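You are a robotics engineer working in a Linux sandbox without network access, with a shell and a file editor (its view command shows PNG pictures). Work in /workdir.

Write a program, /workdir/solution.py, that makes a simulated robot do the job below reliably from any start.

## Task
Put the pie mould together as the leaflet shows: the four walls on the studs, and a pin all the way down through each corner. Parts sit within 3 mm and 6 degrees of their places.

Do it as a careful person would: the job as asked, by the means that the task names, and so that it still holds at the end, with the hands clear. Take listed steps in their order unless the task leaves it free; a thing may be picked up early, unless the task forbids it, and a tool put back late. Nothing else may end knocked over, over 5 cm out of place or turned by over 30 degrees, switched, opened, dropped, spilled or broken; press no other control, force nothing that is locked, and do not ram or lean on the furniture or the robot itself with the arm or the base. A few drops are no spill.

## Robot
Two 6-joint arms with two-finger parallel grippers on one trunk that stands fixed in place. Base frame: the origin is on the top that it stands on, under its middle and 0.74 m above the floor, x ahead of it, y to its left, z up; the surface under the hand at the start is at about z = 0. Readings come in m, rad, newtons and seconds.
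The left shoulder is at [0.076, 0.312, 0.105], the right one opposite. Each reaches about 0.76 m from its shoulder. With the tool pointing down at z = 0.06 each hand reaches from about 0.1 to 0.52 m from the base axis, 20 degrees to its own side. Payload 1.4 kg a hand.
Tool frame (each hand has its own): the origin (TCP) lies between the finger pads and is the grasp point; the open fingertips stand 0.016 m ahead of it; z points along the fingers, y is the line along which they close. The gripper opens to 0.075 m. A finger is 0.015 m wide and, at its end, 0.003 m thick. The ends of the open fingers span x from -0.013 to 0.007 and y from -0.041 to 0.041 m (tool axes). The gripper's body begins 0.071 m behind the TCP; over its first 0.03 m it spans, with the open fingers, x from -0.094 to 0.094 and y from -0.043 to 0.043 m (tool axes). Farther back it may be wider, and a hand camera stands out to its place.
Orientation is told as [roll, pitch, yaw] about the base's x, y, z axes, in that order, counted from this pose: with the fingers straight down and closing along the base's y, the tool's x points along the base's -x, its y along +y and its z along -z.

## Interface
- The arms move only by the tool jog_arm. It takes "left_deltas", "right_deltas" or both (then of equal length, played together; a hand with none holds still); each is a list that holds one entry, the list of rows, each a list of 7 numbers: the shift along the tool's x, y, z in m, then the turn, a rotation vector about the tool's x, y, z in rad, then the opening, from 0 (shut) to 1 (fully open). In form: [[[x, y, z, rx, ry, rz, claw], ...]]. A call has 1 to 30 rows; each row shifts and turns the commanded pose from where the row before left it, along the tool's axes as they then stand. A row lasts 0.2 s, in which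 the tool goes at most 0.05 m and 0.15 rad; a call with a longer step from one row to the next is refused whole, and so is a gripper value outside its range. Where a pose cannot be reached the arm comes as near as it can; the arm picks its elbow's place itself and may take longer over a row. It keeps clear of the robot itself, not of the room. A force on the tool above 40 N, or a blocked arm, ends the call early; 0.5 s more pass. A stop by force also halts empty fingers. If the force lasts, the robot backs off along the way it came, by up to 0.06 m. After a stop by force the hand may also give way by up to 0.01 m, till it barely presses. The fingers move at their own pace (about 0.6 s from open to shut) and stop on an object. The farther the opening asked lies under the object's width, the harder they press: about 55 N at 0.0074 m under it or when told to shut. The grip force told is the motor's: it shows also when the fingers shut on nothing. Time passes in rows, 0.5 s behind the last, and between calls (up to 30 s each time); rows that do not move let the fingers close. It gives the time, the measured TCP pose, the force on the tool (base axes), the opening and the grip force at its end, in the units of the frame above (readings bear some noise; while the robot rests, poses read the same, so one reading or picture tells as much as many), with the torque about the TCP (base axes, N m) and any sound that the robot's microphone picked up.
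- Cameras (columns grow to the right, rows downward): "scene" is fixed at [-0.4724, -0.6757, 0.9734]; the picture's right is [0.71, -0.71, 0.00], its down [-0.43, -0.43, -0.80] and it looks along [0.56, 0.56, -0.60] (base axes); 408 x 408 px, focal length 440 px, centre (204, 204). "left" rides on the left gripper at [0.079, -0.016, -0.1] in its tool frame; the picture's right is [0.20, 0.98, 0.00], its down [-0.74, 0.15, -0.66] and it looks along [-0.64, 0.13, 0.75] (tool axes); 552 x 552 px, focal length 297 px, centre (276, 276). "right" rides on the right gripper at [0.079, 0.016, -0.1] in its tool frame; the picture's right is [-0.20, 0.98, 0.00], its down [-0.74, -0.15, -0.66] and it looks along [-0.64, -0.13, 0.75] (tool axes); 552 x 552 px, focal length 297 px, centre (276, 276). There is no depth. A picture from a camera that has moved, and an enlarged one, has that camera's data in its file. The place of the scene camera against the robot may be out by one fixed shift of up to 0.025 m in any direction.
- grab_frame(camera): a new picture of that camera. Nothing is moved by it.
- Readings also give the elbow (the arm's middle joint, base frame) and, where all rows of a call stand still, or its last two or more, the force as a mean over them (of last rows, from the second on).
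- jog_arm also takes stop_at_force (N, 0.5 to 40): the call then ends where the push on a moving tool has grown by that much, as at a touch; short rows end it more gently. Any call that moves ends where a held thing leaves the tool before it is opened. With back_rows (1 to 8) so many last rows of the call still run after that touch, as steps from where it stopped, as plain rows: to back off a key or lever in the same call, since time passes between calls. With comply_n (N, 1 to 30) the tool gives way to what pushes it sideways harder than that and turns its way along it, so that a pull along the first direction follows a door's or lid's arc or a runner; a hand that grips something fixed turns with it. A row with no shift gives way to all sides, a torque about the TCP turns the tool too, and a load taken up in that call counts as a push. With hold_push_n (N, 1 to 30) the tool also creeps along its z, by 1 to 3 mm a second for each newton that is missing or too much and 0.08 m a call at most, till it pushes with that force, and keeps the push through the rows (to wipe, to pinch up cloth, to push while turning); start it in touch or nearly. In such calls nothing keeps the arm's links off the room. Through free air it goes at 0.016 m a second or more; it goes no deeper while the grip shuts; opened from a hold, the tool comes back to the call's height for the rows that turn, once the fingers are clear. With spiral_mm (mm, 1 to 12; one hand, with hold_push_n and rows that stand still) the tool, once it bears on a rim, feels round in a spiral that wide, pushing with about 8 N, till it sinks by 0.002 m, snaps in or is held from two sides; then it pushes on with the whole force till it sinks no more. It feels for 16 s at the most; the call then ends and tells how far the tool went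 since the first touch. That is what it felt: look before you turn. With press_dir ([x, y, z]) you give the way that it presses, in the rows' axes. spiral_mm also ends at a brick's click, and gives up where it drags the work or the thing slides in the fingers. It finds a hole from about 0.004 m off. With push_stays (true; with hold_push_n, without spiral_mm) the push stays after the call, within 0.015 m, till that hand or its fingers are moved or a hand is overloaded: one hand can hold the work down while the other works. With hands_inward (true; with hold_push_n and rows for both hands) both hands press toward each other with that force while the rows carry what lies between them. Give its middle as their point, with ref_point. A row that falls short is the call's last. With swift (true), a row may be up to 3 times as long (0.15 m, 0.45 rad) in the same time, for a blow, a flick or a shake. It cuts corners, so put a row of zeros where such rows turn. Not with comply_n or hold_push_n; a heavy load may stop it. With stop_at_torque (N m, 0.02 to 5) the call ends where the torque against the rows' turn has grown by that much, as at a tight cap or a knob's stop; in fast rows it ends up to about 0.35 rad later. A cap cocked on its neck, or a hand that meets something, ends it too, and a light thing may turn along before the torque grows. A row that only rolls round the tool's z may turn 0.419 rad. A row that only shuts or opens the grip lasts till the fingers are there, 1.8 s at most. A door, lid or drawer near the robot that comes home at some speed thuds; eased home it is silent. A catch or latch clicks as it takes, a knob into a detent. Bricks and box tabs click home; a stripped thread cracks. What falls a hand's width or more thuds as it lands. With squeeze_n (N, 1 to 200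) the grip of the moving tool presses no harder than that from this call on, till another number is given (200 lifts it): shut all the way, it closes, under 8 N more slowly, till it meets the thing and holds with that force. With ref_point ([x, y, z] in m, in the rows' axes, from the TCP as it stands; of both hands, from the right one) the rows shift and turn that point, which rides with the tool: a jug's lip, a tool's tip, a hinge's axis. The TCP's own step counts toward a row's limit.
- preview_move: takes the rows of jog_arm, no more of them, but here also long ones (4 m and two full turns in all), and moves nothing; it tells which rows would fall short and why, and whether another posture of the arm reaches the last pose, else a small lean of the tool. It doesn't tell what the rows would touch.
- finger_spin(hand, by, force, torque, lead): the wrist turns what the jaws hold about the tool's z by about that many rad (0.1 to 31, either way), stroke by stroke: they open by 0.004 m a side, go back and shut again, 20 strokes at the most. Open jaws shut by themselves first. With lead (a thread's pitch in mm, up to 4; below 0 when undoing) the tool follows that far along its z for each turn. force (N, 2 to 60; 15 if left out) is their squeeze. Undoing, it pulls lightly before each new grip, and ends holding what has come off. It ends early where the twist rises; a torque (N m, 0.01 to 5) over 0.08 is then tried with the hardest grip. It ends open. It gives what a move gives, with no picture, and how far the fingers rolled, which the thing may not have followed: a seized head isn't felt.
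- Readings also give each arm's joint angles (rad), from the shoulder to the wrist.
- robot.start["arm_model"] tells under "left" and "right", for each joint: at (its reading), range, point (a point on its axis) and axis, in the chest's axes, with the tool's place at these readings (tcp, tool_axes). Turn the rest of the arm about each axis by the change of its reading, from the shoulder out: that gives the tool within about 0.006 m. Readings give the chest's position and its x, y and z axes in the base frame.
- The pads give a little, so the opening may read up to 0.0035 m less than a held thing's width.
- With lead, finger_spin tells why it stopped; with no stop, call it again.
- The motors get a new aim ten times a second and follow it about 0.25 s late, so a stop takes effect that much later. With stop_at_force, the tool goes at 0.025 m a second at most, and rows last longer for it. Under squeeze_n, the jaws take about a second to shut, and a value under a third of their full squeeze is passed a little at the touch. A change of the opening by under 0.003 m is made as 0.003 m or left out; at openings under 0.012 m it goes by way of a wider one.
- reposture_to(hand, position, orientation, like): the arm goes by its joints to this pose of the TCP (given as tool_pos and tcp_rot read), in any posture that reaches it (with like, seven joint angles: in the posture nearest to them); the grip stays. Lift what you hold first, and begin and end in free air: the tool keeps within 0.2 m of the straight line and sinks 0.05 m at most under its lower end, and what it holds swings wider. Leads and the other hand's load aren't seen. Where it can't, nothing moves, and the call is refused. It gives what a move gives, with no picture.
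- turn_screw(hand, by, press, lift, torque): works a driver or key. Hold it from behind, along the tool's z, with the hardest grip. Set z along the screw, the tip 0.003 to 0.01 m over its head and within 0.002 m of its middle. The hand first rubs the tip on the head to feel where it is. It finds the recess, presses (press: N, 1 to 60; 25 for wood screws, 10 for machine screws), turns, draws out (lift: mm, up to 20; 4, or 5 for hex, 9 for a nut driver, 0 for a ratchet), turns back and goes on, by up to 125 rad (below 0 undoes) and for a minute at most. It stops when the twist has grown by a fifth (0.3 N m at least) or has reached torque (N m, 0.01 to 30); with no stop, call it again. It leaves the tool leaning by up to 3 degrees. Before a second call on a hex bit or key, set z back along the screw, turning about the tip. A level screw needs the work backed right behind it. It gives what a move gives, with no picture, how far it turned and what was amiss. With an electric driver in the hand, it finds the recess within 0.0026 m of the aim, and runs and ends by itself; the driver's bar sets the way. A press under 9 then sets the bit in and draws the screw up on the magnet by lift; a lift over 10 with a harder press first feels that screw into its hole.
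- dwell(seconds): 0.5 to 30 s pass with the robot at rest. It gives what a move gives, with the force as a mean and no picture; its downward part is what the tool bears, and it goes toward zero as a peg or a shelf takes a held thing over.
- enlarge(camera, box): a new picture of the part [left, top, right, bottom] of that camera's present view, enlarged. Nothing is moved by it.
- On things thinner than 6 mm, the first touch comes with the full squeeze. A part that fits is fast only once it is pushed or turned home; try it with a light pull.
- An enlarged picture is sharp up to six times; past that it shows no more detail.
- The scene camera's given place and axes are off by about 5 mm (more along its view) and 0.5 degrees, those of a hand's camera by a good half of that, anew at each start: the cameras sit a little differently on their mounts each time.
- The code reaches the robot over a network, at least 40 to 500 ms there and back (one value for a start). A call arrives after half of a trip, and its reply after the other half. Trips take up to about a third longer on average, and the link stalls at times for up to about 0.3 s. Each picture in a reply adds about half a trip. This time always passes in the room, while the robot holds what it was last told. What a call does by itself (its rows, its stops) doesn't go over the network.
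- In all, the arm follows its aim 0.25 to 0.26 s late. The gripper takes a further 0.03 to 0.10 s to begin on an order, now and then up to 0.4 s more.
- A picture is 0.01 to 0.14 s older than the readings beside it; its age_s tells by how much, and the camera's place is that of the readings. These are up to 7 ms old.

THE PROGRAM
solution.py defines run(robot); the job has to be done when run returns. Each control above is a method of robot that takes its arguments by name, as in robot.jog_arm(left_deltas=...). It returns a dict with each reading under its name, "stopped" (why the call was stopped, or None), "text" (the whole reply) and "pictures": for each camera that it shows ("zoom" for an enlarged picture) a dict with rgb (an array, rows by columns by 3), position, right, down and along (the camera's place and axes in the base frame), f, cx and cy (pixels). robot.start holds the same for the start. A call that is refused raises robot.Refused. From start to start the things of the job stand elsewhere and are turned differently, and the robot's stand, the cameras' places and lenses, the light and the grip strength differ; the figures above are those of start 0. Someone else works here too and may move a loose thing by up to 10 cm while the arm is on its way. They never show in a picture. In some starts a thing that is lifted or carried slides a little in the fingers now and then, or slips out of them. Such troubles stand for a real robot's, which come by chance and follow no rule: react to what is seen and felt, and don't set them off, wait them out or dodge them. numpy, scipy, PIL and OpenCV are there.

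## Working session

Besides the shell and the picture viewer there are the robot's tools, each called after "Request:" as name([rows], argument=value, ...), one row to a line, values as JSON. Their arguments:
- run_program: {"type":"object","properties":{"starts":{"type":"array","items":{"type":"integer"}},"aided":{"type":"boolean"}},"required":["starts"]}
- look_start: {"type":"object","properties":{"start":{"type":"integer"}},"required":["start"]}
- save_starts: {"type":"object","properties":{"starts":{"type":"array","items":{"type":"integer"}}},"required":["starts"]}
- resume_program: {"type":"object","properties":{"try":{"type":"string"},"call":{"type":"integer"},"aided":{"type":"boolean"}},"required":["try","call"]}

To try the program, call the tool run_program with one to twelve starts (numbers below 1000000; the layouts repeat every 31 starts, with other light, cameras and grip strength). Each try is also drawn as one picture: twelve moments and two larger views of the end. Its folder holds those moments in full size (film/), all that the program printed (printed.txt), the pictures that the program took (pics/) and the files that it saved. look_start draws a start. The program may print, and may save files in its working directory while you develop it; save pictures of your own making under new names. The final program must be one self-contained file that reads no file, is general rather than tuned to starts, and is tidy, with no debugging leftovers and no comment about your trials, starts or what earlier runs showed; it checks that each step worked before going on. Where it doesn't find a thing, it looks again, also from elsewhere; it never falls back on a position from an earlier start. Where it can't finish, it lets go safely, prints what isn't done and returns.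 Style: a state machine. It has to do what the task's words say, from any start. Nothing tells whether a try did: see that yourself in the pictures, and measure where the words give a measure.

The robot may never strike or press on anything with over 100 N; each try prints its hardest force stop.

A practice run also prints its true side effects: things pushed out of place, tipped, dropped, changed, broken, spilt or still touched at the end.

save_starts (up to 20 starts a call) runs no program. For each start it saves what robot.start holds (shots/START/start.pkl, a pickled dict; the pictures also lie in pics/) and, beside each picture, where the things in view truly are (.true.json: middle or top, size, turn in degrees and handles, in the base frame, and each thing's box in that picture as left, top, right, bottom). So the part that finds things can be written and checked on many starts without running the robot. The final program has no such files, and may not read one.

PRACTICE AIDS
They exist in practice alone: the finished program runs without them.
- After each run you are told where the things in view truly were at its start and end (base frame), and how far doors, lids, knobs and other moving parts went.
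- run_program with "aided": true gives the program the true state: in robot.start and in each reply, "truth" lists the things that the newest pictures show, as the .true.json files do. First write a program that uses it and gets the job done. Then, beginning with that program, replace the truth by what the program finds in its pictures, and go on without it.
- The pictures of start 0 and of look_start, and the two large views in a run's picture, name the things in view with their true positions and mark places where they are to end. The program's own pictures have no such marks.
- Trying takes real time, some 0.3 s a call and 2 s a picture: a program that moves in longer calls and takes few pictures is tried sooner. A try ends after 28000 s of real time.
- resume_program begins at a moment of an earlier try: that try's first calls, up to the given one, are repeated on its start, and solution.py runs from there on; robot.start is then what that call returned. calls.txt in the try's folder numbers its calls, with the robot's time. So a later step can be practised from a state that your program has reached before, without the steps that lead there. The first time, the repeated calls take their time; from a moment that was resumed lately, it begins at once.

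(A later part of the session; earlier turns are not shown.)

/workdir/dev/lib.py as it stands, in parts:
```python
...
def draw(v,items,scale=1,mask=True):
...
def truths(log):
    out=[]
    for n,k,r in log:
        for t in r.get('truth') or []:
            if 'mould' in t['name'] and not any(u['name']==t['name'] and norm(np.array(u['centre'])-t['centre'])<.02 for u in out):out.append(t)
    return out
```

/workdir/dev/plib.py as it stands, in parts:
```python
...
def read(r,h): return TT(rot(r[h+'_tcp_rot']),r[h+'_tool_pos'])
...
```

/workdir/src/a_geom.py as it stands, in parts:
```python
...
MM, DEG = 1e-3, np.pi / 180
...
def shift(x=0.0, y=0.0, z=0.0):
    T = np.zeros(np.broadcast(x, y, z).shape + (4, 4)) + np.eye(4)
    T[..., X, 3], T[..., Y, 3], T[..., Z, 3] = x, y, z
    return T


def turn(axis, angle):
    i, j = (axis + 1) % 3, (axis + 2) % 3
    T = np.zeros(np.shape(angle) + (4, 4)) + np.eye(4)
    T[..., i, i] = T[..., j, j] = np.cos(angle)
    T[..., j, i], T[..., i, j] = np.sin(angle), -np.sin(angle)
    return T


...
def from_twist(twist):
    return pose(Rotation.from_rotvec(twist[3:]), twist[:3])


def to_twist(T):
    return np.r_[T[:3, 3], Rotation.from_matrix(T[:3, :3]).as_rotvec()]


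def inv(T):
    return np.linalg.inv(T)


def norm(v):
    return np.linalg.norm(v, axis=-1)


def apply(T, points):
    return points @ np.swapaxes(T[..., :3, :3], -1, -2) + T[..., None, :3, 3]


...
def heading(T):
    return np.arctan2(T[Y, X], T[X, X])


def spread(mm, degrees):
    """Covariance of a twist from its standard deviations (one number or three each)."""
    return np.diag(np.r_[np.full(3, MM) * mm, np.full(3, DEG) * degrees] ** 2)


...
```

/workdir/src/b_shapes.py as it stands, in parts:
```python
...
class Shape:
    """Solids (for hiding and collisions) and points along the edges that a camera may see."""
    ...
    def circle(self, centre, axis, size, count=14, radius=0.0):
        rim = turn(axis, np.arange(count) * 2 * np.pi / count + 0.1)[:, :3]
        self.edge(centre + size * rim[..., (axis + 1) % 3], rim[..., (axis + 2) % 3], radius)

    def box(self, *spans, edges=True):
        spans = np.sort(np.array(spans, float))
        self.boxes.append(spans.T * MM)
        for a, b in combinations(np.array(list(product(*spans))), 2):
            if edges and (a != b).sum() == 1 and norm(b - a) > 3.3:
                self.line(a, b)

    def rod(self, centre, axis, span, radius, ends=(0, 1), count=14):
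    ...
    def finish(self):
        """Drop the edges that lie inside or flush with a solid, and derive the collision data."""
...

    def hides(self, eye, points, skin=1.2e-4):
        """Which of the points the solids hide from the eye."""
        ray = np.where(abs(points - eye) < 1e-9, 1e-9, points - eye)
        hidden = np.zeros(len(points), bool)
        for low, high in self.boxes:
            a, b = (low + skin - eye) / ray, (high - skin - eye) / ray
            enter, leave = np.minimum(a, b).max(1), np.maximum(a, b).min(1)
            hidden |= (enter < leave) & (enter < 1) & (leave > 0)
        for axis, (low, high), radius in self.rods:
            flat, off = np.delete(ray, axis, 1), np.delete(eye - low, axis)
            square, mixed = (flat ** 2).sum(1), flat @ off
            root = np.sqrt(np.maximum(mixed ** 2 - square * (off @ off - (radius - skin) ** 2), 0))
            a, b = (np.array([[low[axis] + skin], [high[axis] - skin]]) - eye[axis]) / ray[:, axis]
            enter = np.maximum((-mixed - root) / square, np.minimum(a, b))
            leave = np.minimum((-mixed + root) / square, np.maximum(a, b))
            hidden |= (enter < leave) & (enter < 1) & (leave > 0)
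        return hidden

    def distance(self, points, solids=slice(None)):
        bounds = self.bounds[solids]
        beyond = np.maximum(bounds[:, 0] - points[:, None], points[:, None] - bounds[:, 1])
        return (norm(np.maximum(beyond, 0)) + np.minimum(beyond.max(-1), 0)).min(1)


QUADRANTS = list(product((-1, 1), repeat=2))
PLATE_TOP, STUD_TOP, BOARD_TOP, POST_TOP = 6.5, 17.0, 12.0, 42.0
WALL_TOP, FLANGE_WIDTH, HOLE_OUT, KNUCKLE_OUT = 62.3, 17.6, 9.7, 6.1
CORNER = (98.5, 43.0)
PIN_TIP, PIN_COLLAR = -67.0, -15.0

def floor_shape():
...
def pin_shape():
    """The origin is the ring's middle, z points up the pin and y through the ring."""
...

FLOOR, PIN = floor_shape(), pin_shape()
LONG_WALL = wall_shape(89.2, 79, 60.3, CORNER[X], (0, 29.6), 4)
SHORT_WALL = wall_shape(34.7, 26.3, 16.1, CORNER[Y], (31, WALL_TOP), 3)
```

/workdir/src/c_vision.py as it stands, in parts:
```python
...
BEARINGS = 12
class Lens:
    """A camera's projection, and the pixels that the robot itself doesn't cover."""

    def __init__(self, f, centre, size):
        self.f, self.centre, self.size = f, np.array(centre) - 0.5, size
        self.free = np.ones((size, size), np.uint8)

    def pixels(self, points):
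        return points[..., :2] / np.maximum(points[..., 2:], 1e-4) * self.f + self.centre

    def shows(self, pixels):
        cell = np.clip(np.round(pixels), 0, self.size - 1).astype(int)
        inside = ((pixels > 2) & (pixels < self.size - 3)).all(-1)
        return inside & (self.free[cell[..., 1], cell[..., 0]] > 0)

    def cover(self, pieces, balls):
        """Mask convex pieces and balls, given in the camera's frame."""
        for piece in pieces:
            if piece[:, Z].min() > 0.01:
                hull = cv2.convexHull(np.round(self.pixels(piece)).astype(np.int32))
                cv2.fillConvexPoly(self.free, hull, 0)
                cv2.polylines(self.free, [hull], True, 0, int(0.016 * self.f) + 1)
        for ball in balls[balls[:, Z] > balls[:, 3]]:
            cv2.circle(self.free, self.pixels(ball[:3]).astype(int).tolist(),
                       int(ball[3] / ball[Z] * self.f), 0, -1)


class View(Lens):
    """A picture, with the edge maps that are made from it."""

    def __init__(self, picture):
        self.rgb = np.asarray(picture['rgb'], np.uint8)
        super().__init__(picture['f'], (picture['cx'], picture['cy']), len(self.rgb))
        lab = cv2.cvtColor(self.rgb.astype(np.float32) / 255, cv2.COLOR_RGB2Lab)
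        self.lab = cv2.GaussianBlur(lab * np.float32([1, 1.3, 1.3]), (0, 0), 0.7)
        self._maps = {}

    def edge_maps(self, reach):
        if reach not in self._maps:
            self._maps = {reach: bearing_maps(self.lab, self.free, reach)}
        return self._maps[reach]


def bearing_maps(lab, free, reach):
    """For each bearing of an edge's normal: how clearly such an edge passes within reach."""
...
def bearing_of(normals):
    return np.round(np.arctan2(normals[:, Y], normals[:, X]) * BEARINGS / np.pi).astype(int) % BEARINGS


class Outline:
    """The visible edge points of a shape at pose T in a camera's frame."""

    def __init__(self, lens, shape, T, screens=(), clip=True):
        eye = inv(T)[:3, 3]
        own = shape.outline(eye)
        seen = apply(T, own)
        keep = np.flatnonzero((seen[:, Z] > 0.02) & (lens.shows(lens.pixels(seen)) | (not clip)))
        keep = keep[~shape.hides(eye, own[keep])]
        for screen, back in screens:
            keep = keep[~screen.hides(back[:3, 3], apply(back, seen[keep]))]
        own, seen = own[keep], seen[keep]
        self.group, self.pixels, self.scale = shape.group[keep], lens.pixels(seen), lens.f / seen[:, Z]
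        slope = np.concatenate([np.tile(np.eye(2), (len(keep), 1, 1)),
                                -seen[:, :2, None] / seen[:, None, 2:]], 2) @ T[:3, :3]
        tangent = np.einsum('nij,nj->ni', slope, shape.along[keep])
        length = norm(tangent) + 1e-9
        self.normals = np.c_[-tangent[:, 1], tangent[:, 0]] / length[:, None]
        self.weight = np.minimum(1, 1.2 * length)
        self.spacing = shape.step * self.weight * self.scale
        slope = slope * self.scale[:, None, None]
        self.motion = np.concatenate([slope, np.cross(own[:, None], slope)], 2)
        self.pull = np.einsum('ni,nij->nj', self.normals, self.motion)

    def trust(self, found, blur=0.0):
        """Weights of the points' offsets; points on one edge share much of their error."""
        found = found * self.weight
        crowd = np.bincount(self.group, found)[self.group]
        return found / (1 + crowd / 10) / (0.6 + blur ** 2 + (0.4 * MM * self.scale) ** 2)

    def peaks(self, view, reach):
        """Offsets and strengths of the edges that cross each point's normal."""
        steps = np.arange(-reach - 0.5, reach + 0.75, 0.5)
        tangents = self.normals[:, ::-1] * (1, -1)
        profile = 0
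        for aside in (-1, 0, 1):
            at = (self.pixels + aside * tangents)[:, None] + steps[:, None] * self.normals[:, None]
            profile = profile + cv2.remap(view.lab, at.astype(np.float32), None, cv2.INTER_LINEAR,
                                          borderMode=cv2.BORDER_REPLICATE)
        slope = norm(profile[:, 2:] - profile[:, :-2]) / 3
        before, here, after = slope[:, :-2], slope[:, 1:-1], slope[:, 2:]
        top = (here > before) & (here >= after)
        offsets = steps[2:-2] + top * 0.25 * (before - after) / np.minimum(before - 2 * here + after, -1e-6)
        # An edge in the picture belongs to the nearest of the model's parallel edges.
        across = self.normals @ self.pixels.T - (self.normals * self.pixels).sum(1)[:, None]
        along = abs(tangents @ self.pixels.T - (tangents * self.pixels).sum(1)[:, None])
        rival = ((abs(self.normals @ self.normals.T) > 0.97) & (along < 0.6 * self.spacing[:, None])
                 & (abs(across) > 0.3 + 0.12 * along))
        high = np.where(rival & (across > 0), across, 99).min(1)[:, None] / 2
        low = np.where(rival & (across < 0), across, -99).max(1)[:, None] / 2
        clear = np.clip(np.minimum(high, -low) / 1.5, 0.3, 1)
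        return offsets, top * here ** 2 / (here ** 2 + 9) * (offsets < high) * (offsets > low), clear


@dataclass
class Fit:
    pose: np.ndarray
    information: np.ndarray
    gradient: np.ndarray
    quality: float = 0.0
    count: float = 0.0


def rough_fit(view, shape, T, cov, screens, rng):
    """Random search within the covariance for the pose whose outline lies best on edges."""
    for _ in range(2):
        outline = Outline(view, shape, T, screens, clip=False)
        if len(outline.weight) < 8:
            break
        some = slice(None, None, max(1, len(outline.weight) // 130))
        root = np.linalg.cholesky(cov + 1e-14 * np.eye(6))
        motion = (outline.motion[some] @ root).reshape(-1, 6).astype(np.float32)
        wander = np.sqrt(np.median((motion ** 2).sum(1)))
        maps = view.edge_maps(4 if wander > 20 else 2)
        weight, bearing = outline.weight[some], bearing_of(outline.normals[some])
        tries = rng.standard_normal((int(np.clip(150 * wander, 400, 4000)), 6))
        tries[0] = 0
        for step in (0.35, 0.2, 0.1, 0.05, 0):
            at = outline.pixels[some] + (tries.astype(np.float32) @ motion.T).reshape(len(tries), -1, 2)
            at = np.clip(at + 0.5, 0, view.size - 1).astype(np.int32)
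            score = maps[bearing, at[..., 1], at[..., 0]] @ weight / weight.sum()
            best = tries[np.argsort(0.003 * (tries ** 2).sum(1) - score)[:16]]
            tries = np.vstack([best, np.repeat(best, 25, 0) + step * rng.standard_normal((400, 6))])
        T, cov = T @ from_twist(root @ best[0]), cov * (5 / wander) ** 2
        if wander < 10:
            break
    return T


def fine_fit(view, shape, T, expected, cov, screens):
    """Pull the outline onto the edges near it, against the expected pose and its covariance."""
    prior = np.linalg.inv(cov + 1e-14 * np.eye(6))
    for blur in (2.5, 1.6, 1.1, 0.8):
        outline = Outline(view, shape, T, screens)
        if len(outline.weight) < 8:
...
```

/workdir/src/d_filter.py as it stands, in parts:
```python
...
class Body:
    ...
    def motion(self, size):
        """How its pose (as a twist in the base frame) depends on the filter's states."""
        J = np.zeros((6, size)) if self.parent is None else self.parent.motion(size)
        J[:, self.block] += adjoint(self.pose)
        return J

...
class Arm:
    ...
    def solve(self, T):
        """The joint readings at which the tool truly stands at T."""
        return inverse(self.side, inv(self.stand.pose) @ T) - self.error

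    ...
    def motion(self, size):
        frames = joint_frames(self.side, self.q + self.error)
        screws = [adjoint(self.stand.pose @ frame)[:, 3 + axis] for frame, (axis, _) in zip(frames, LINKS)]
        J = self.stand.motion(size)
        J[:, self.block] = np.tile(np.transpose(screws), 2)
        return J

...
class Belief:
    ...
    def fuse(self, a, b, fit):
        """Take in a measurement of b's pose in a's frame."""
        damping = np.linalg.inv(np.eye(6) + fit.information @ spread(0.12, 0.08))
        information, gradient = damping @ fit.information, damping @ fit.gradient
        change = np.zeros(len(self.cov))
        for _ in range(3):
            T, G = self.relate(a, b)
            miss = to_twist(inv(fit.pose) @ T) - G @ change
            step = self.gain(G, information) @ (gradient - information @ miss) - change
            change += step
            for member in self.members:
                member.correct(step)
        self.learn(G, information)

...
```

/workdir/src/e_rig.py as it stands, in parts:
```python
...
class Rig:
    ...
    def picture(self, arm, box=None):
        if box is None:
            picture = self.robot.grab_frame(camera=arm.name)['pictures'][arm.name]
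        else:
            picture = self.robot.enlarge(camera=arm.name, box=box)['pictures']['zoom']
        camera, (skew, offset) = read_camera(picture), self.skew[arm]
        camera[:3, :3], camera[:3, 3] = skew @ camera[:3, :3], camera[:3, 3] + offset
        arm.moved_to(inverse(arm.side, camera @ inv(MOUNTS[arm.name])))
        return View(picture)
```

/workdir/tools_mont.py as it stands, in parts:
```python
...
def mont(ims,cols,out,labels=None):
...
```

View /workdir/start0/pics/000_scene.png

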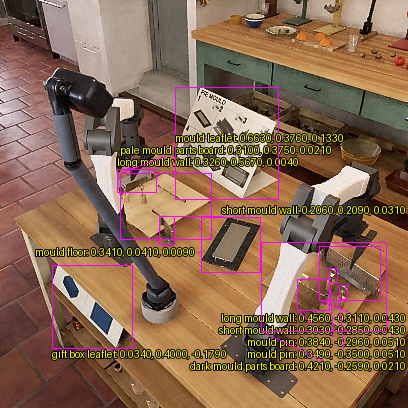

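```bash
cd /workdir; cat tools_mont.py; cat dev/bundle.py; head -c 5000 tmp/truth.txt; cat > dev/t7.py <<'E'
exec(open('/workdir/dev/lib.py').read())
k=pickle.load(open('tmp/t6.pkl','rb'))
mont([cv2.resize(x[1][...,::-1],None,fx=.7,fy=.7,interpolation=cv2.INTER_AREA) for x in k[0]],5,'tmp/a.png')
E
python dev/t7.py
```

```text
import sys,numpy as np,cv2
def mont(ims,cols,out,labels=None):
    h=max(i.shape[0] for i in ims);w=max(i.shape[1] for i in ims)
    rows=(len(ims)+cols-1)//cols
    M=np.zeros((rows*h,cols*w,3),np.uint8)
    for k,i in enumerate(ims):
        i=i.copy()
        if labels: cv2.putText(i,str(labels[k]),(5,20),0,0.6,(0,255,255),2)
        M[k//cols*h:k//cols*h+i.shape[0],k%cols*w:k%cols*w+i.shape[1]]=i
    cv2.imwrite(out,M)
def bundle(fn,p,free,obs,its=6,prior=1.0,pose_cov=None,verbose=True):
    """obs: [view,T(cam),screens]; each view has its own pose"""
    p=dict(p);pose_cov=spread(3,2) if pose_cov is None else pose_cov
    for it in range(its):
        sh=fn(p);Hs=np.eye(len(free))/prior**2;bs=np.zeros(len(free));qs=[];dS=[]
        for k in free:
            s2=fn(dict(p,**{k:p[k]+1e-3}));dS.append(s2 if len(s2.points)==len(sh.points) else sh)
        for o in obs:
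            v,T=o[:2];sc=o[2] if len(o)>2 else ();f=fine_fit(v,sh,T,T,pose_cov,sc);o[1]=T=f.pose;qs.append(f.quality);L=Outline(v,sh,T,sc)
            if len(L.weight)<8:continue
            blur=max(2.0-0.3*it,0.9)*max(1,0.3e-3*np.median(L.scale));off,st,cl=L.peaks(v,int(3*blur+1));m=st*np.exp(-.5*(off/blur)**2);t=m.sum(1)+1e-9;w=L.trust(cl[:,0]*t/(t+.15));y=(m*off).sum(1)/t
            eye=inv(T)[:3,3];u=v.pixels(apply(T,sh.outline(eye)));k=np.array([np.argmin(norm(u-x)) for x in L.pixels])
            B=np.array([((v.pixels(apply(T,s2.outline(eye)[k]))-L.pixels)*L.normals).sum(1)/1e-3 for s2 in dS]).T;A=L.pull
            AA=(A.T*w)@A+np.linalg.inv(pose_cov);AB=(A.T*w)@B;G=np.linalg.solve(AA,AB);Hs+=(B.T*w)@B-AB.T@G;bs+=(B.T*w)@y-G.T@((A.T*w)@y)
        d=np.linalg.solve(Hs,bs)
        for k,x in zip(free,d):p[k]+=x*1.3
        if verbose and it in(0,its-1):print('q %.3f'%np.mean(qs),{k:round(float(p[k]),2) for k in free})
    if verbose:print('sd',np.sqrt(np.diag(np.linalg.inv(Hs))).round(2))
    return p
== 0
   mould floor [0.341, 0.041, 0.009] [0.234, 0.12, 0.017] 22.0 0
   long mould wall [0.326, 0.567, 0.004] [0.209, 0.019, 0.062] 174.0 100
   short mould wall [0.206, 0.209, 0.031] [0.098, 0.019, 0.062] -106.0 0
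   mould pin [0.27, 0.411, 0.051] [0.024, 0.01, 0.079] -90.0 2
   mould pin [0.23, 0.461, 0.051] [0.024, 0.01, 0.079] -90.0 2
   long mould wall [0.456, -0.311, 0.043] [0.209, 0.019, 0.062] -98.0 0
   short mould wall [0.303, -0.285, 0.043] [0.098, 0.019, 0.062] 92.0 0
   mould pin [0.384, -0.296, 0.051] [0.024, 0.01, 0.079] -85.0 2
   mould pin [0.349, -0.35, 0.051] [0.024, 0.01, 0.079] -85.0 2
   dark mould parts board [0.421, -0.259, 0.021] [0.26, 0.29, 0.042] -85.0 0
   pale mould parts board [0.31, 0.375, 0.021] [0.26, 0.29, 0.042] -90.0 0
   mould leaflet [0.663, 0.376, 0.133] [0.42, 0.193, 0.265] -95.0 0
   gift box leaflet [0.034, 0.4, -0.179] [0.42, 0.193, 0.265] -90.0 0
== 1
   mould floor [0.264, 0.038, 0.009] [0.234, 0.12, 0.017] -135.0 0
   long mould wall [0.376, 0.323, 0.043] [0.209, 0.019, 0.062] -89.0 0
   short mould wall [0.441, 0.303, 0.043] [0.098, 0.019, 0.062] 60.0 0
   long mould wall [0.449, -0.221, 0.043] [0.209, 0.019, 0.062] 176.0 0
   short mould wall [0.457, -0.371, 0.043] [0.098, 0.019, 0.062] 36.0 0
   mould pin [0.289, -0.312, 0.051] [0.024, 0.01, 0.079] -107.0 2
   mould pin [0.237, -0.349, 0.051] [0.024, 0.01, 0.079] -107.0 2
   dark mould parts board [0.337, -0.291, 0.021] [0.26, 0.29, 0.042] -106.0 0
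   pale mould parts board [0.326, 0.322, 0.021] [0.26, 0.29, 0.042] -89.0 0
   mould leaflet [0.646, 0.298, 0.133] [0.42, 0.193, 0.265] -94.0 0
   press leaflet [0.135, -0.369, -0.179] [0.42, 0.193, 0.265] 180.0 0
== 2
   mould floor [0.323, 0.038, 0.009] [0.234, 0.12, 0.017] 163.0 0
   long mould wall [0.398, 0.336, 0.043] [0.209, 0.019, 0.062] -90.0 0
   short mould wall [0.428, 0.173, 0.031] [0.098, 0.019, 0.062] 176.0 0
   mould pin [0.27, 0.361, 0.051] [0.024, 0.01, 0.079] -90.0 2
   mould pin [0.23, 0.411, 0.051] [0.024, 0.01, 0.079] -90.0 2
   long mould wall [0.218, -0.255, 0.043] [0.209, 0.019, 0.062] 98.0 0
   short mould wall [0.402, -0.09, 0.007] [0.098, 0.019, 0.062] -156.0 95
   dark mould parts board [0.316, -0.298, 0.021] [0.26, 0.29, 0.042] -75.0 0
   pale mould parts board [0.31, 0.325, 0.021] [0.26, 0.29, 0.042] -90.0 0
   mould leaflet [0.609, 0.341, 0.133] [0.42, 0.193, 0.265] -92.0 0
   press leaflet [0.135, -0.369, -0.179] [0.42, 0.193, 0.265] 180.0 0
== 3
   mould floor [0.398, -0.053, 0.009] [0.234, 0.12, 0.017] 4.0 0
   long mould wall [0.426, 0.281, 0.043] [0.209, 0.019, 0.062] 72.0 0
   short mould wall [0.304, 0.16, 0.043] [0.098, 0.019, 0.062] -118.0 0
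   mould pin [0.278, 0.314, 0.051] [0.024, 0.01, 0.079] -92.0 2
   mould pin [0.24, 0.366, 0.051] [0.024, 0.01, 0.079] -92.0 2
   long mould wall [0.419, -0.332, 0.043] [0.209, 0.019, 0.062] -75.0 0
   short mould wall [0.456, -0.205, 0.043] [0.098, 0.019, 0.062] 103.0 0
   mould pin [0.34, -0.387, 0.051] [0.024, 0.01, 0.079] -75.0 2
   dark mould parts board [0.37, -0.344, 0.021] [0.26, 0.29, 0.042] -75.0 0
   pale mould parts board [0.316, 0.277, 0.021] [0.26, 0.29, 0.042] -92.0 0
   mould leaflet [0.6, 0.318, 0.133] [0.42, 0.193, 0.265] -86.0 0
```

View /workdir/tmp/a.png

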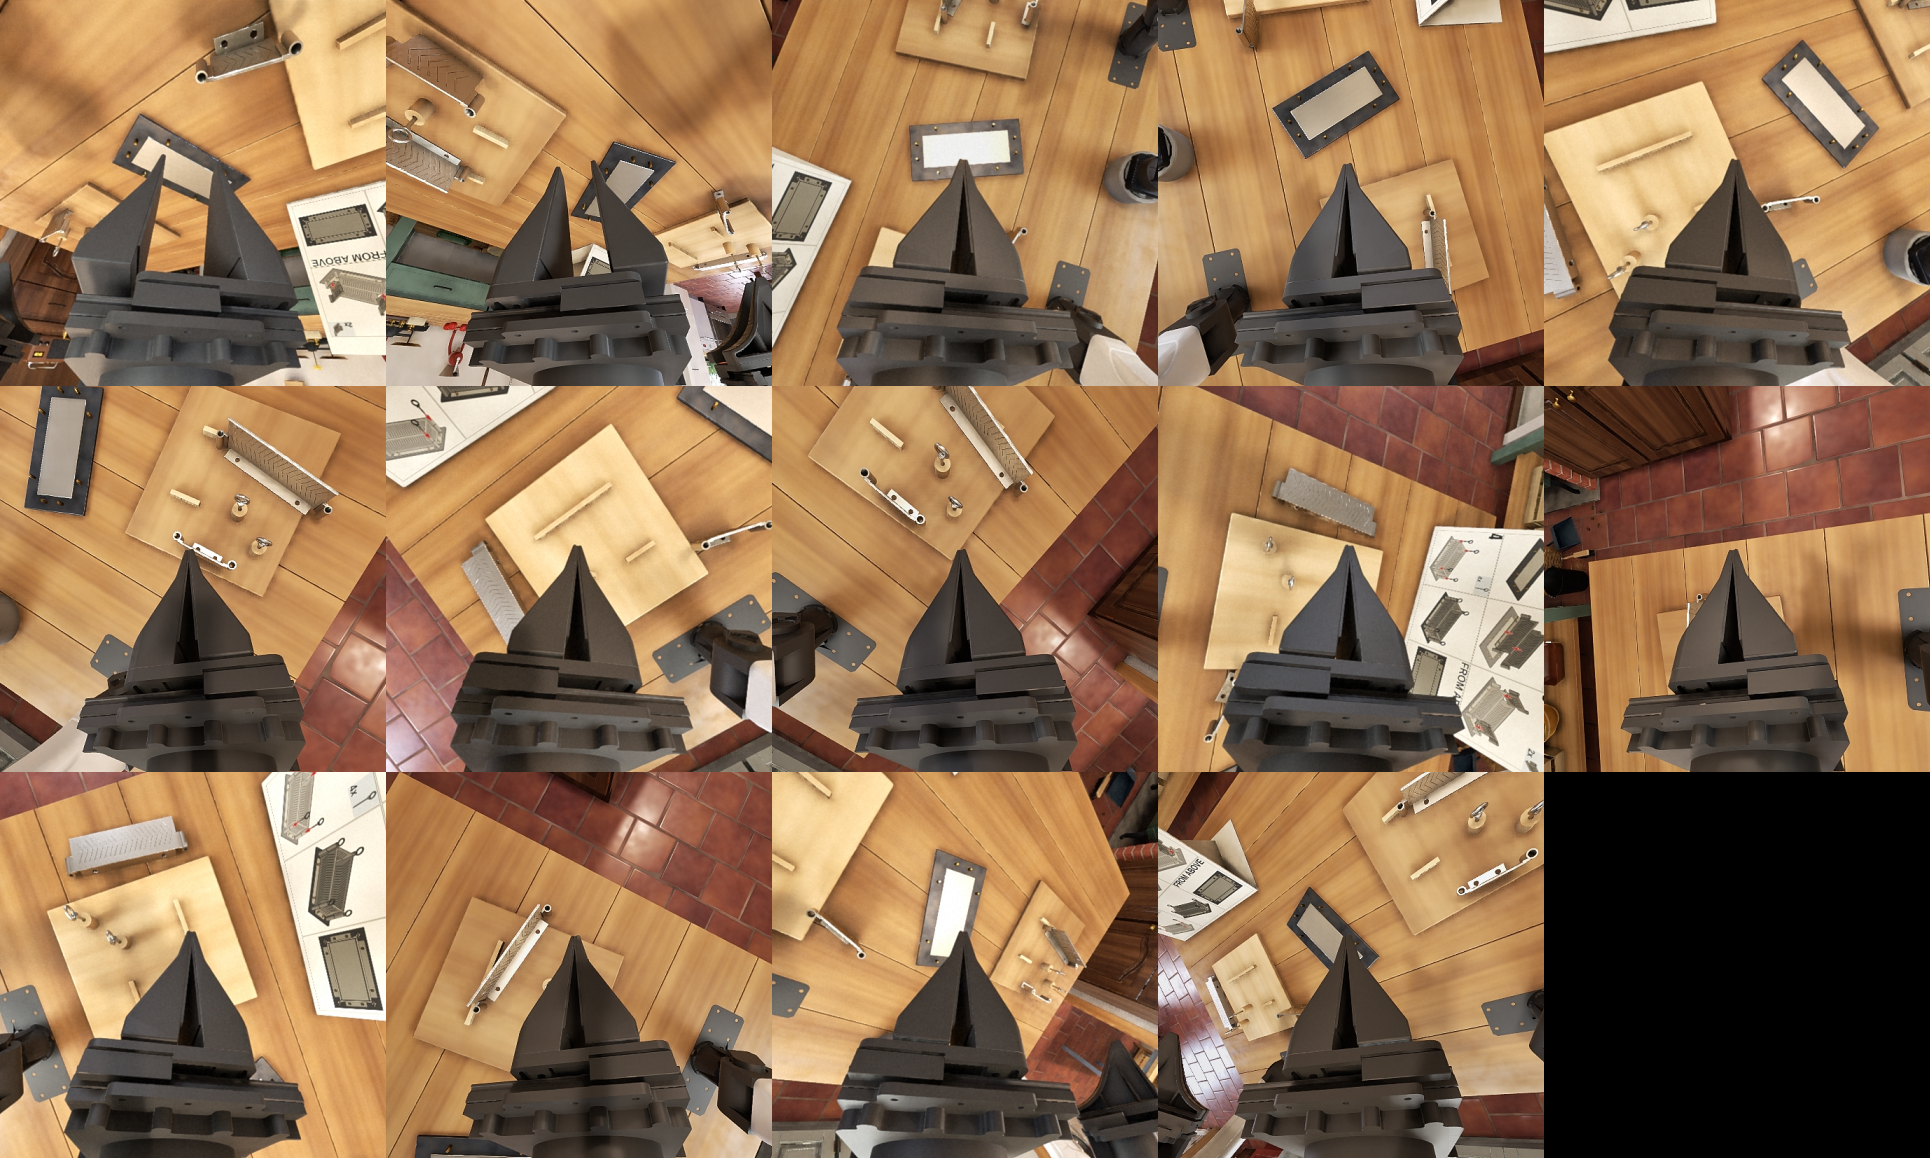

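```bash
cd /workdir; python - <<'E'
import re
s=open('src/b_shapes.py').read()
old=s[s.index("    def hides(self"):s.index("    def distance(")]
new='''    def hides(self, eye, points, skin=1.2e-4):
        """Which of the points the solids hide from the eye."""
        rays = np.where(abs(points - eye) < 1e-9, 1e-9, points - eye)
        hidden = np.zeros(len(points), bool)

        def crossed(enter, leave):
            return (enter < leave) & (enter < 1) & (leave > 0)

        def through(low, high, ray):
            a, b = (low + skin - eye) / ray, (high - skin - eye) / ray
            return np.minimum(a, b), np.maximum(a, b)

        enter, leave = through(*self.extent, rays)
        near = np.flatnonzero(crossed(enter.max(1), leave.min(1)))
        if len(near) == 0:
            return hidden
        for low, high in self.boxes:
            enter, leave = through(low, high, rays[near])
            hidden[near] |= crossed(enter.max(1), leave.min(1))
        for axis, (low, high), radius in self.rods:
            flat, off = np.delete(rays[near], axis, 1), np.delete(eye - low, axis)
            square, mixed = (flat ** 2).sum(1), flat @ off
            root = np.sqrt(np.maximum(mixed ** 2 - square * (off @ off - (radius - skin) ** 2), 0))
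            enter, leave = through(low, high, rays[near])
            hidden[near] |= crossed(np.maximum((-mixed - root) / square, enter[:, axis]),
                                    np.minimum((-mixed + root) / square, leave[:, axis]))
        return hidden

'''
s=s.replace(old,new)
s=s.replace('''FLOOR, PIN = floor_shape(), pin_shape()
''','''def board_shape(hand):
    """A board with two rails and two posts; the two boards are mirror images."""
    shape = Shape(8)
    shape.box((-145, 145), (-130, 130), (0, BOARD_TOP))
    shape.box((62.6, 70), (-75, 75), (BOARD_TOP, 24))
    shape.box((-53.9, -46.5), (-81.3 * hand, -29.3 * hand), (BOARD_TOP, 24))
    for x, y in POSTS:
        shape.rod((x, y * hand, 0), Z, (BOARD_TOP, POST_TOP), 11)
    return shape.finish()


def leaflet_shape():
    """The leaflet's face, leaning back toward x, with z up along it."""
    shape = Shape(14)
    shape.box((0, 3), (-210, 210), (0, 297))
    return shape.finish()


FLOOR, PIN, LEAFLET = floor_shape(), pin_shape(), leaflet_shape()
BOARDS = {hand: board_shape(hand) for hand in (1, -1)}
''')
s=s.replace("CORNER = (98.5, 43.0)\n","CORNER, POSTS = (98.5, 43.0), ((-40, 35), (-80, 85.3))\n")
open('src/b_shapes.py','w').write(s)

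s=open('src/c_vision.py').read()
s=s.replace('''    """A camera's projection, and the pixels that the robot itself doesn't cover."""

    def __init__(self, f, centre, size):
        self.f, self.centre, self.size = f, np.array(centre) - 0.5, size
''','''    """A camera's pose and projection, and the pixels that the robot itself doesn't cover."""

    def __init__(self, T, f, centre, size):
        self.pose, self.f, self.centre, self.size = T, f, np.array(centre) - 0.5, size
''')
s=s.replace('''    def __init__(self, picture):
        self.rgb = np.asarray(picture['rgb'], np.uint8)
        super().__init__(picture['f'], (picture['cx'], picture['cy']), len(self.rgb))
''','''    def __init__(self, picture, arm):
        self.rgb, self.arm, self.q = np.asarray(picture['rgb'], np.uint8), arm, arm.q
        super().__init__(arm.camera.pose, picture['f'], (picture['cx'], picture['cy']), len(self.rgb))
''')
s=s.replace("self._maps = {reach: bearing_maps(self.lab, self.free, reach)}","self._maps[reach] = (127 * bearing_maps(self.lab, self.free, reach)).astype(np.int8)")
s=s.replace('''    """The visible edge points of a shape at pose T in a camera's frame."""

    def __init__(self, lens, shape, T, screens=(), clip=True):
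        eye = inv(T)[:3, 3]
''','''    """The edge points of a shape at a pose that a camera sees past the screens (other bodies)."""

    def __init__(self, lens, shape, at, screens=(), clip=True):
        T = inv(lens.pose) @ at
        eye = inv(T)[:3, 3]
''')
s=s.replace('''        for screen, back in screens:
            keep = keep[~screen.hides(back[:3, 3], apply(back, seen[keep]))]
''','''        for screen in screens:
            back = inv(screen.pose) @ lens.pose
            keep = keep[~screen.shape.hides(back[:3, 3], apply(back, seen[keep]))]
''')
s=s[:s.index("@dataclass")]+'''@dataclass
class Fit:
    """A pose, what the edges tell about it, and which share of how many edge points was found."""
    pose: np.ndarray
    information: np.ndarray
    gradient: np.ndarray
    quality: float = 0.0
    count: float = 0.0


def rough_fit(views, shape, T, cov, screens, rng):
    """Random search within the covariance for the pose whose outline lies best on edges."""
    for _ in range(2):
        root = np.linalg.cholesky(cov + 1e-14 * np.eye(6))
        outlines = {view: Outline(view, shape, T, screens, clip=len(views) > 1) for view in views}
        outlines = {view: outline for view, outline in outlines.items() if len(outline.weight) >= 8}
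        if not outlines:
            break
        motions = np.vstack([outline.motion for outline in outlines.values()]) @ root
        wander = np.sqrt(np.median((motions ** 2).sum(2)))
        some = slice(None, None, max(1, len(motions) // (90 + 40 * len(outlines))))
        tries = rng.standard_normal((int(np.clip(150 * wander, 400, 4000)), 6))
        tries[0] = 0
        for step in (0.35, 0.2, 0.1, 0.05, 0):
            score = weight = 0
            for view, outline in outlines.items():
                moved = tries.astype(np.float32) @ (outline.motion[some] @ root).reshape(-1, 6).T
                at = outline.pixels[some] + moved.reshape(len(tries), -1, 2)
                at = np.clip(at + 0.5, 0, view.size - 1).astype(np.int32)
                maps = view.edge_maps(4 if wander > 20 else 2)
                found = maps[bearing_of(outline.normals[some]), at[..., 1], at[..., 0]]
                score, weight = score + found @ outline.weight[some], weight + outline.weight[some].sum()
            best = tries[np.argsort(0.003 * (tries ** 2).sum(1) - score / weight / 127)[:16]]
            tries = np.vstack([best, np.repeat(best, 25, 0) + step * rng.standard_normal((400, 6))])
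        T, cov = T @ from_twist(root @ best[0]), cov * (5 / wander) ** 2
        if wander < 10:
            break
    return T


def fine_fit(views, shape, T, expected, cov, screens):
    """Pull the outline onto the edges near it, against the expected pose and its covariance."""
    prior = np.linalg.inv(cov + 1e-14 * np.eye(6))
    for least_blur in (2.5, 1.6, 1.1, 0.8):
        sights = []
        for view in views:
            outline = Outline(view, shape, T, screens)
            if len(outline.weight) >= 8:
                blur = max(least_blur, np.sqrt(least_blur) * 0.3 * MM * np.median(outline.scale))
                sights.append((outline, blur, *outline.peaks(view, int(3 * blur + 1))))
        if not sights:
            return Fit(T, np.zeros((6, 6)), np.zeros(6))
        drawn, step = prior @ to_twist(inv(T) @ expected), np.zeros(6)
        for _ in range(4):
            information = gradient = found = count = 0
            for outline, blur, offsets, strength, clear in sights:
                match = strength * np.exp(-0.5 * ((offsets - (outline.pull @ step)[:, None]) / blur) ** 2)
                total = match.sum(1) + 1e-9
                pull = outline.pull.T * outline.trust(clear * total / (total + 0.15), blur - 0.8)
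                information = information + pull @ outline.pull
                gradient = gradient + pull @ ((match * offsets).sum(1) / total)
                found, count = found + match.max(1) @ (outline.weight * clear), count + outline.weight @ clear
            step = np.linalg.solve(information + prior, gradient + drawn)
        T = T @ from_twist(step)
    return Fit(T, information, gradient - information @ step, found / count, count)


def fit_shape(views, shape, T, cov, screens, rng):
    return fine_fit(views, shape, rough_fit(views, shape, T, cov, screens, rng), T, cov, screens)


class Chart:
    """Views laid over each other on level planes; edges at a plane's height line up on it."""
    CELL, LAYER, BORDER = 0.004, 0.006, 55

    def __init__(self, views, low, high):
        self.views, self.low, self._levels = views, np.array(low), {}
        margin = self.BORDER * self.CELL
        axes = (np.arange(a - margin, b + margin, self.CELL / 2) for a, b in zip(low, high))
        self.grid = np.stack(np.meshgrid(*axes), -1).astype(np.float32)

    def level(self, layer):
        """Edge maps, and last a map of how far the colour is from wood's."""
        if layer not in self._levels:
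            points = np.insert(self.grid, Z, layer * self.LAYER, -1)
            total, weight = np.zeros((BEARINGS + 1,) + points[::2, ::2, X].shape, np.float32), 0.3
            for view in self.views:
                seen = apply(inv(view.pose).astype(np.float32), points)
                pixels = view.pixels(seen).astype(np.float32)
                shown = (view.shows(pixels) & (seen[..., Z] > 0.05)).astype(np.uint8)
                lab = cv2.remap(view.lab, pixels, None, cv2.INTER_LINEAR, borderMode=cv2.BORDER_REPLICATE)
                share = (shown * np.minimum(1, (0.4 / norm(seen)) ** 3))[::2, ::2]
                total[:-1] += share * bearing_maps(lab, shown, 1.5)[:, ::2, ::2]
                total[-1] += share * np.clip((42 - norm(lab[::2, ::2, 1:])) / 24, 0, 1)
                weight = weight + share
            self._levels[layer] = (total / weight).astype(np.float32)
        return self._levels[layer]

    def search(self, shape, rest, grey, count):
        """The best (score, pose) for a shape that rests like this, at any place and heading."""
        points, along = apply(rest, shape.points), shape.along @ rest[:3, :3].T
        above = inv(rest)[:3] @ (0.02, 0.03, 1, 1)
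        keep = np.flatnonzero((abs(along[:, Z]) < 0.3) & ~shape.hides(above, shape.outline(above)))
        keep = keep[np.linspace(0, len(keep) - 1, min(len(keep), 70)).astype(int)]
        low, high = shape.boxes[0]
        face = apply(rest, low + (high - low) * np.random.default_rng(0).uniform(0.1, 0.9, (16, 3)))
        points = np.vstack([points[keep], face[face[:, Z] < 0.08]])
        weights = np.where(np.arange(len(points)) < len(keep), 1 / len(keep), grey / (len(points) - len(keep)))
        layers = np.round(points[:, Z] / self.LAYER).astype(int)
        rows, columns = np.array(self.level(0).shape[1:]) - 2 * self.BORDER
        headings = np.linspace(0, 2 * np.pi, 2 * int(550 * norm(points[:, :2]).max() + 12), endpoint=False)
        best, best_heading = np.full((rows, columns), -1.0), np.zeros((rows, columns))
        for angle in headings:
            cells = np.round(apply(turn(Z, angle), points) / self.CELL).astype(int) + self.BORDER
            channels = np.full(len(points), -1)
            channels[:len(keep)] = bearing_of(apply(turn(Z, angle + np.pi / 2), along[keep]))
            score = np.zeros((rows, columns), np.float32)
            for (x, y, _), layer, channel, weight in zip(cells, layers, channels, weights):
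                score += np.float32(weight) * self.level(layer)[channel, y:y + rows, x:x + columns]
            best_heading[score > best] = angle
            best = np.maximum(best, score)
        found = []
        for _ in range(count):
            y, x = np.unravel_index(best.argmax(), best.shape)
            place = shift(*(self.low + self.CELL * np.array((x, y)))) @ turn(Z, best_heading[y, x])
            found.append((best[y, x], place @ rest))
            cv2.circle(best, (int(x), int(y)), 7, -1, -1)
        return found
'''
s=s.replace("clear = np.clip(np.minimum(high, -low) / 1.5, 0.3, 1)","clear = np.clip(np.minimum(high, -low)[:, 0] / 1.5, 0.3, 1)")
open('src/c_vision.py','w').write(s)
s=open('src/e_rig.py').read().replace("return View(picture)","return View(picture, arm)");open('src/e_rig.py','w').write(s)
s=open('src/d_filter.py').read().replace('''        """Take in a measurement of b's pose in a's frame."""
''','''        """Take in a measurement of b's pose, made with a taken to be where it is believed."""
        measured = inv(a.pose) @ fit.pose
''').replace("inv(fit.pose) @ T)","inv(measured) @ T)");open('src/d_filter.py','w').write(s)
E
cat >> dev/lib.py <<'E'
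def true_pose(t):
    n=t['name'];c=np.array(t['centre']);y=t['yaw']*DEG
    if 'floor' in n:return shift(c[0],c[1],c[2]-.0085)@turn(Z,y)
    if 'board' in n:return shift(*c[:2])@turn(Z,y+np.pi/2)
    if 'pin' in n:return shift(*c)@turn(Z,y)@shift(z=.0275)
    if 'leaflet' in n:return shift(*c[:2])@turn(Z,y+np.pi/2)@shift(x=-.0965)
    return shift(*c)@turn(Z,y+np.pi)@turn(X,t.get('tilt',0)*DEG)@shift(0,-.008,-.031)
class Fake:
    def __init__(s,shape,pose):s.shape,s.pose=shape,pose
def fakeviews(s,K={}):
    if not K:K.update(pickle.load(open('/workdir/tmp/t6.pkl','rb')))
    log=pickle.load(open(f'/workdir/runs/009_start{s}/rec.pkl','rb'));pics=[list(r['pictures'].values())[0] for n,k,r in log if n=='grab_frame'];V=[]
    for p,(T,rgb,free) in zip(pics,K[s]):
        a=Fake(None,None);a.q=0;a.camera=Fake(None,T);v=View(p,a);v.free=free;V.append(v)
    return V,truths(log)
E
cat > dev/t7.py <<'E'
exec(open('/workdir/dev/lib.py').read())
rng=np.random.default_rng(0);ims=[]
for s in range(6):
    V,tr=fakeviews(s);t=[t for t in tr if 'leaflet' in t['name']][0]
    if s==0:print(t)
    T0=true_pose(t);f=fit_shape(V,LEAFLET,T0@turn(Y,27*DEG),spread((6,3,3),(.3,5,.5)),(),rng);print(s,f.quality,f.count,to_twist(inv(T0)@f.pose)/[MM,MM,MM,DEG,DEG,DEG])
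    if s<2:ims+=[draw(v,[(LEAFLET,f.pose,(0,255,0))]) for v in sorted(V,key=lambda v:-len(Outline(v,LEAFLET,f.pose).weight))[:3]]
mont(ims,3,'tmp/a.png')
E
python dev/t7.py
```

```text
{'name': 'mould leaflet', 'centre': [0.663, 0.376, 0.133], 'size': [0.42, 0.193, 0.265], 'yaw': -95.0, 'tilt': 0, 'foot_top_z': [0.0, 0.265]}
0 0.6902879151704627 254.29462476332606 [-2.9734  3.0818  4.8996  0.1871 27.6363  0.4955]
1 0.5247456230200521 299.245193370604 [ 0.4097  3.0621  5.9402  0.0382 27.5929  0.4362]
2 0.570784994455276 305.13902668585723 [-1.9519  2.4909  4.8508  0.2042 28.5854  0.8757]
3 0.5061270590902396 328.4795696853894 [-0.2038  0.4703  7.764   0.1022 30.2724  0.4027]
4 0.4433529998315537 347.29242146874867 [ 0.1279  5.1697  5.7384  0.5097 28.8615  0.4229]
5 0.5917258521322734 280.1207435176288 [-0.8903  1.4404  6.8328  0.5197 27.6319  0.8377]
```

View /workdir/tmp/a.png

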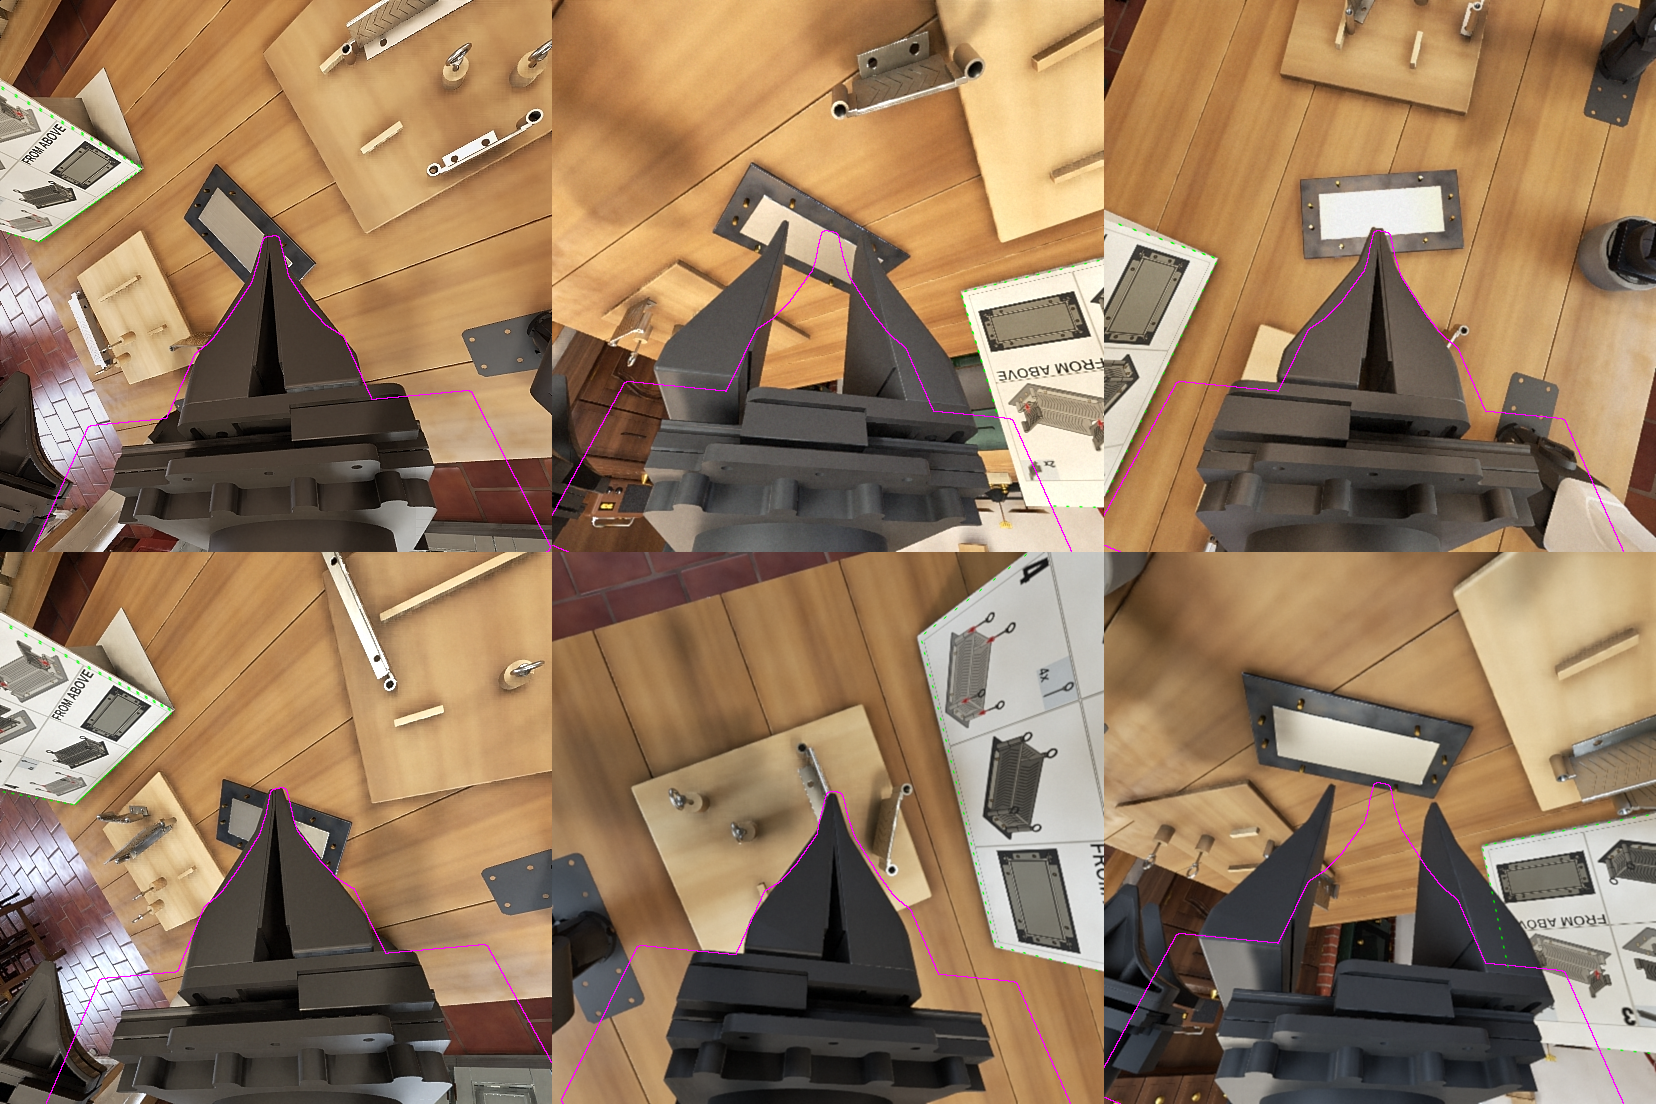

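```bash
cd /workdir; cat > dev/t8.py <<'E'
exec(open('/workdir/dev/lib.py').read())
rng=np.random.default_rng(0);ims=[]
def resting(shape,R):
    T=shift(*-(R[:3,:3]@shape.extent.mean(0)))@R
    return shift(z=-(apply(T,shape.points)[:,Z]-abs(shape.radius)).min())@T
for s in map(int,sys.argv[1:]):
    V,tr=fakeviews(s);t0=time.time();C=Chart(V,(.1,-.6),(.62,.7));print('==',s)
    def rep(name,c):
        out=[]
        for sc,T in c:
            e=[]
            for t in tr:
                if name in t['name']:
                    P=true_pose(t)
                    if 'wall' in name:e.append((norm(apply(T,np.array([[0,.008,.031]]))[0]-t['centre'])*1000,(heading(inv(P)@T)/DEG+180)%360-180,t['tilt']))
                    else:e.append((norm((T-P)[:2,3])*1000,((heading(T)-heading(P))/DEG+180)%360-180,0))
            e=min(e);out.append('%.2f'%sc+('(%.0f %.0f t%d)'%e if e[0]<25 else ''))
        return ' '.join(out)
    print('floor',rep('floor',C.search(FLOOR,np.eye(4),.3,3)),time.time()-t0)
    print('pale',rep('pale',C.search(BOARDS[1],np.eye(4),0,3)),'dark',rep('dark',C.search(BOARDS[-1],np.eye(4),0,3)),time.time()-t0)
    print('leaf',rep('leaflet',C.search(LEAFLET,shift(z=.005)@turn(Y,28*DEG),.5,3)),time.time()-t0)
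    for n,sh,a in(('long',LONG_WALL,100),('short',SHORT_WALL,95)):
        for tilt in(0,90,-a):
            print(n,tilt,' | '.join(rep(n,C.search(sh,shift(z=z)@resting(sh,turn(X,tilt*DEG)),.15,4)) for z in(0,.012)))
    print(time.time()-t0,sorted(C._levels))
    if not ims:
        for l in(0,2,10,12):ims.append(cv2.cvtColor((np.clip(C.level(l)[:-1].max(0),0,1)*255).astype(np.uint8),cv2.COLOR_GRAY2BGR))
        ims.append(cv2.cvtColor((np.clip(C.level(2)[-1],0,1)*255).astype(np.uint8),cv2.COLOR_GRAY2BGR))
        mont([cv2.resize(i,None,fx=1.5,fy=1.5) for i in ims],5,'tmp/a.png')
E
python dev/t8.py 0 5
```

```text
== 0
floor 0.76(1 180 t0) 0.59 0.58 12.99304747581482
pale 0.47(8 0 t0) 0.28 0.28 dark 0.43 0.36(1 1 t0) 0.28 22.381794691085815Traceback (most recent call last):
  File "/workdir/dev/t8.py", line 21, in <module>
    print('leaf',rep('leaflet',C.search(LEAFLET,shift(z=.005)@turn(Y,28*DEG),.5,3)),time.time()-t0)
                               ~~~~~~~~^^^^^^^^^^^^^^^^^^^^^^^^^^^^^^^^^^^^^^^^^^^
  File "/workdir/src/c_vision.py", line 246, in search
    score += np.float32(weight) * self.level(layer)[channel, y:y + rows, x:x + columns]
ValueError: operands could not be broadcast together with shapes (325,130) (324,130) (325,130) 
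```

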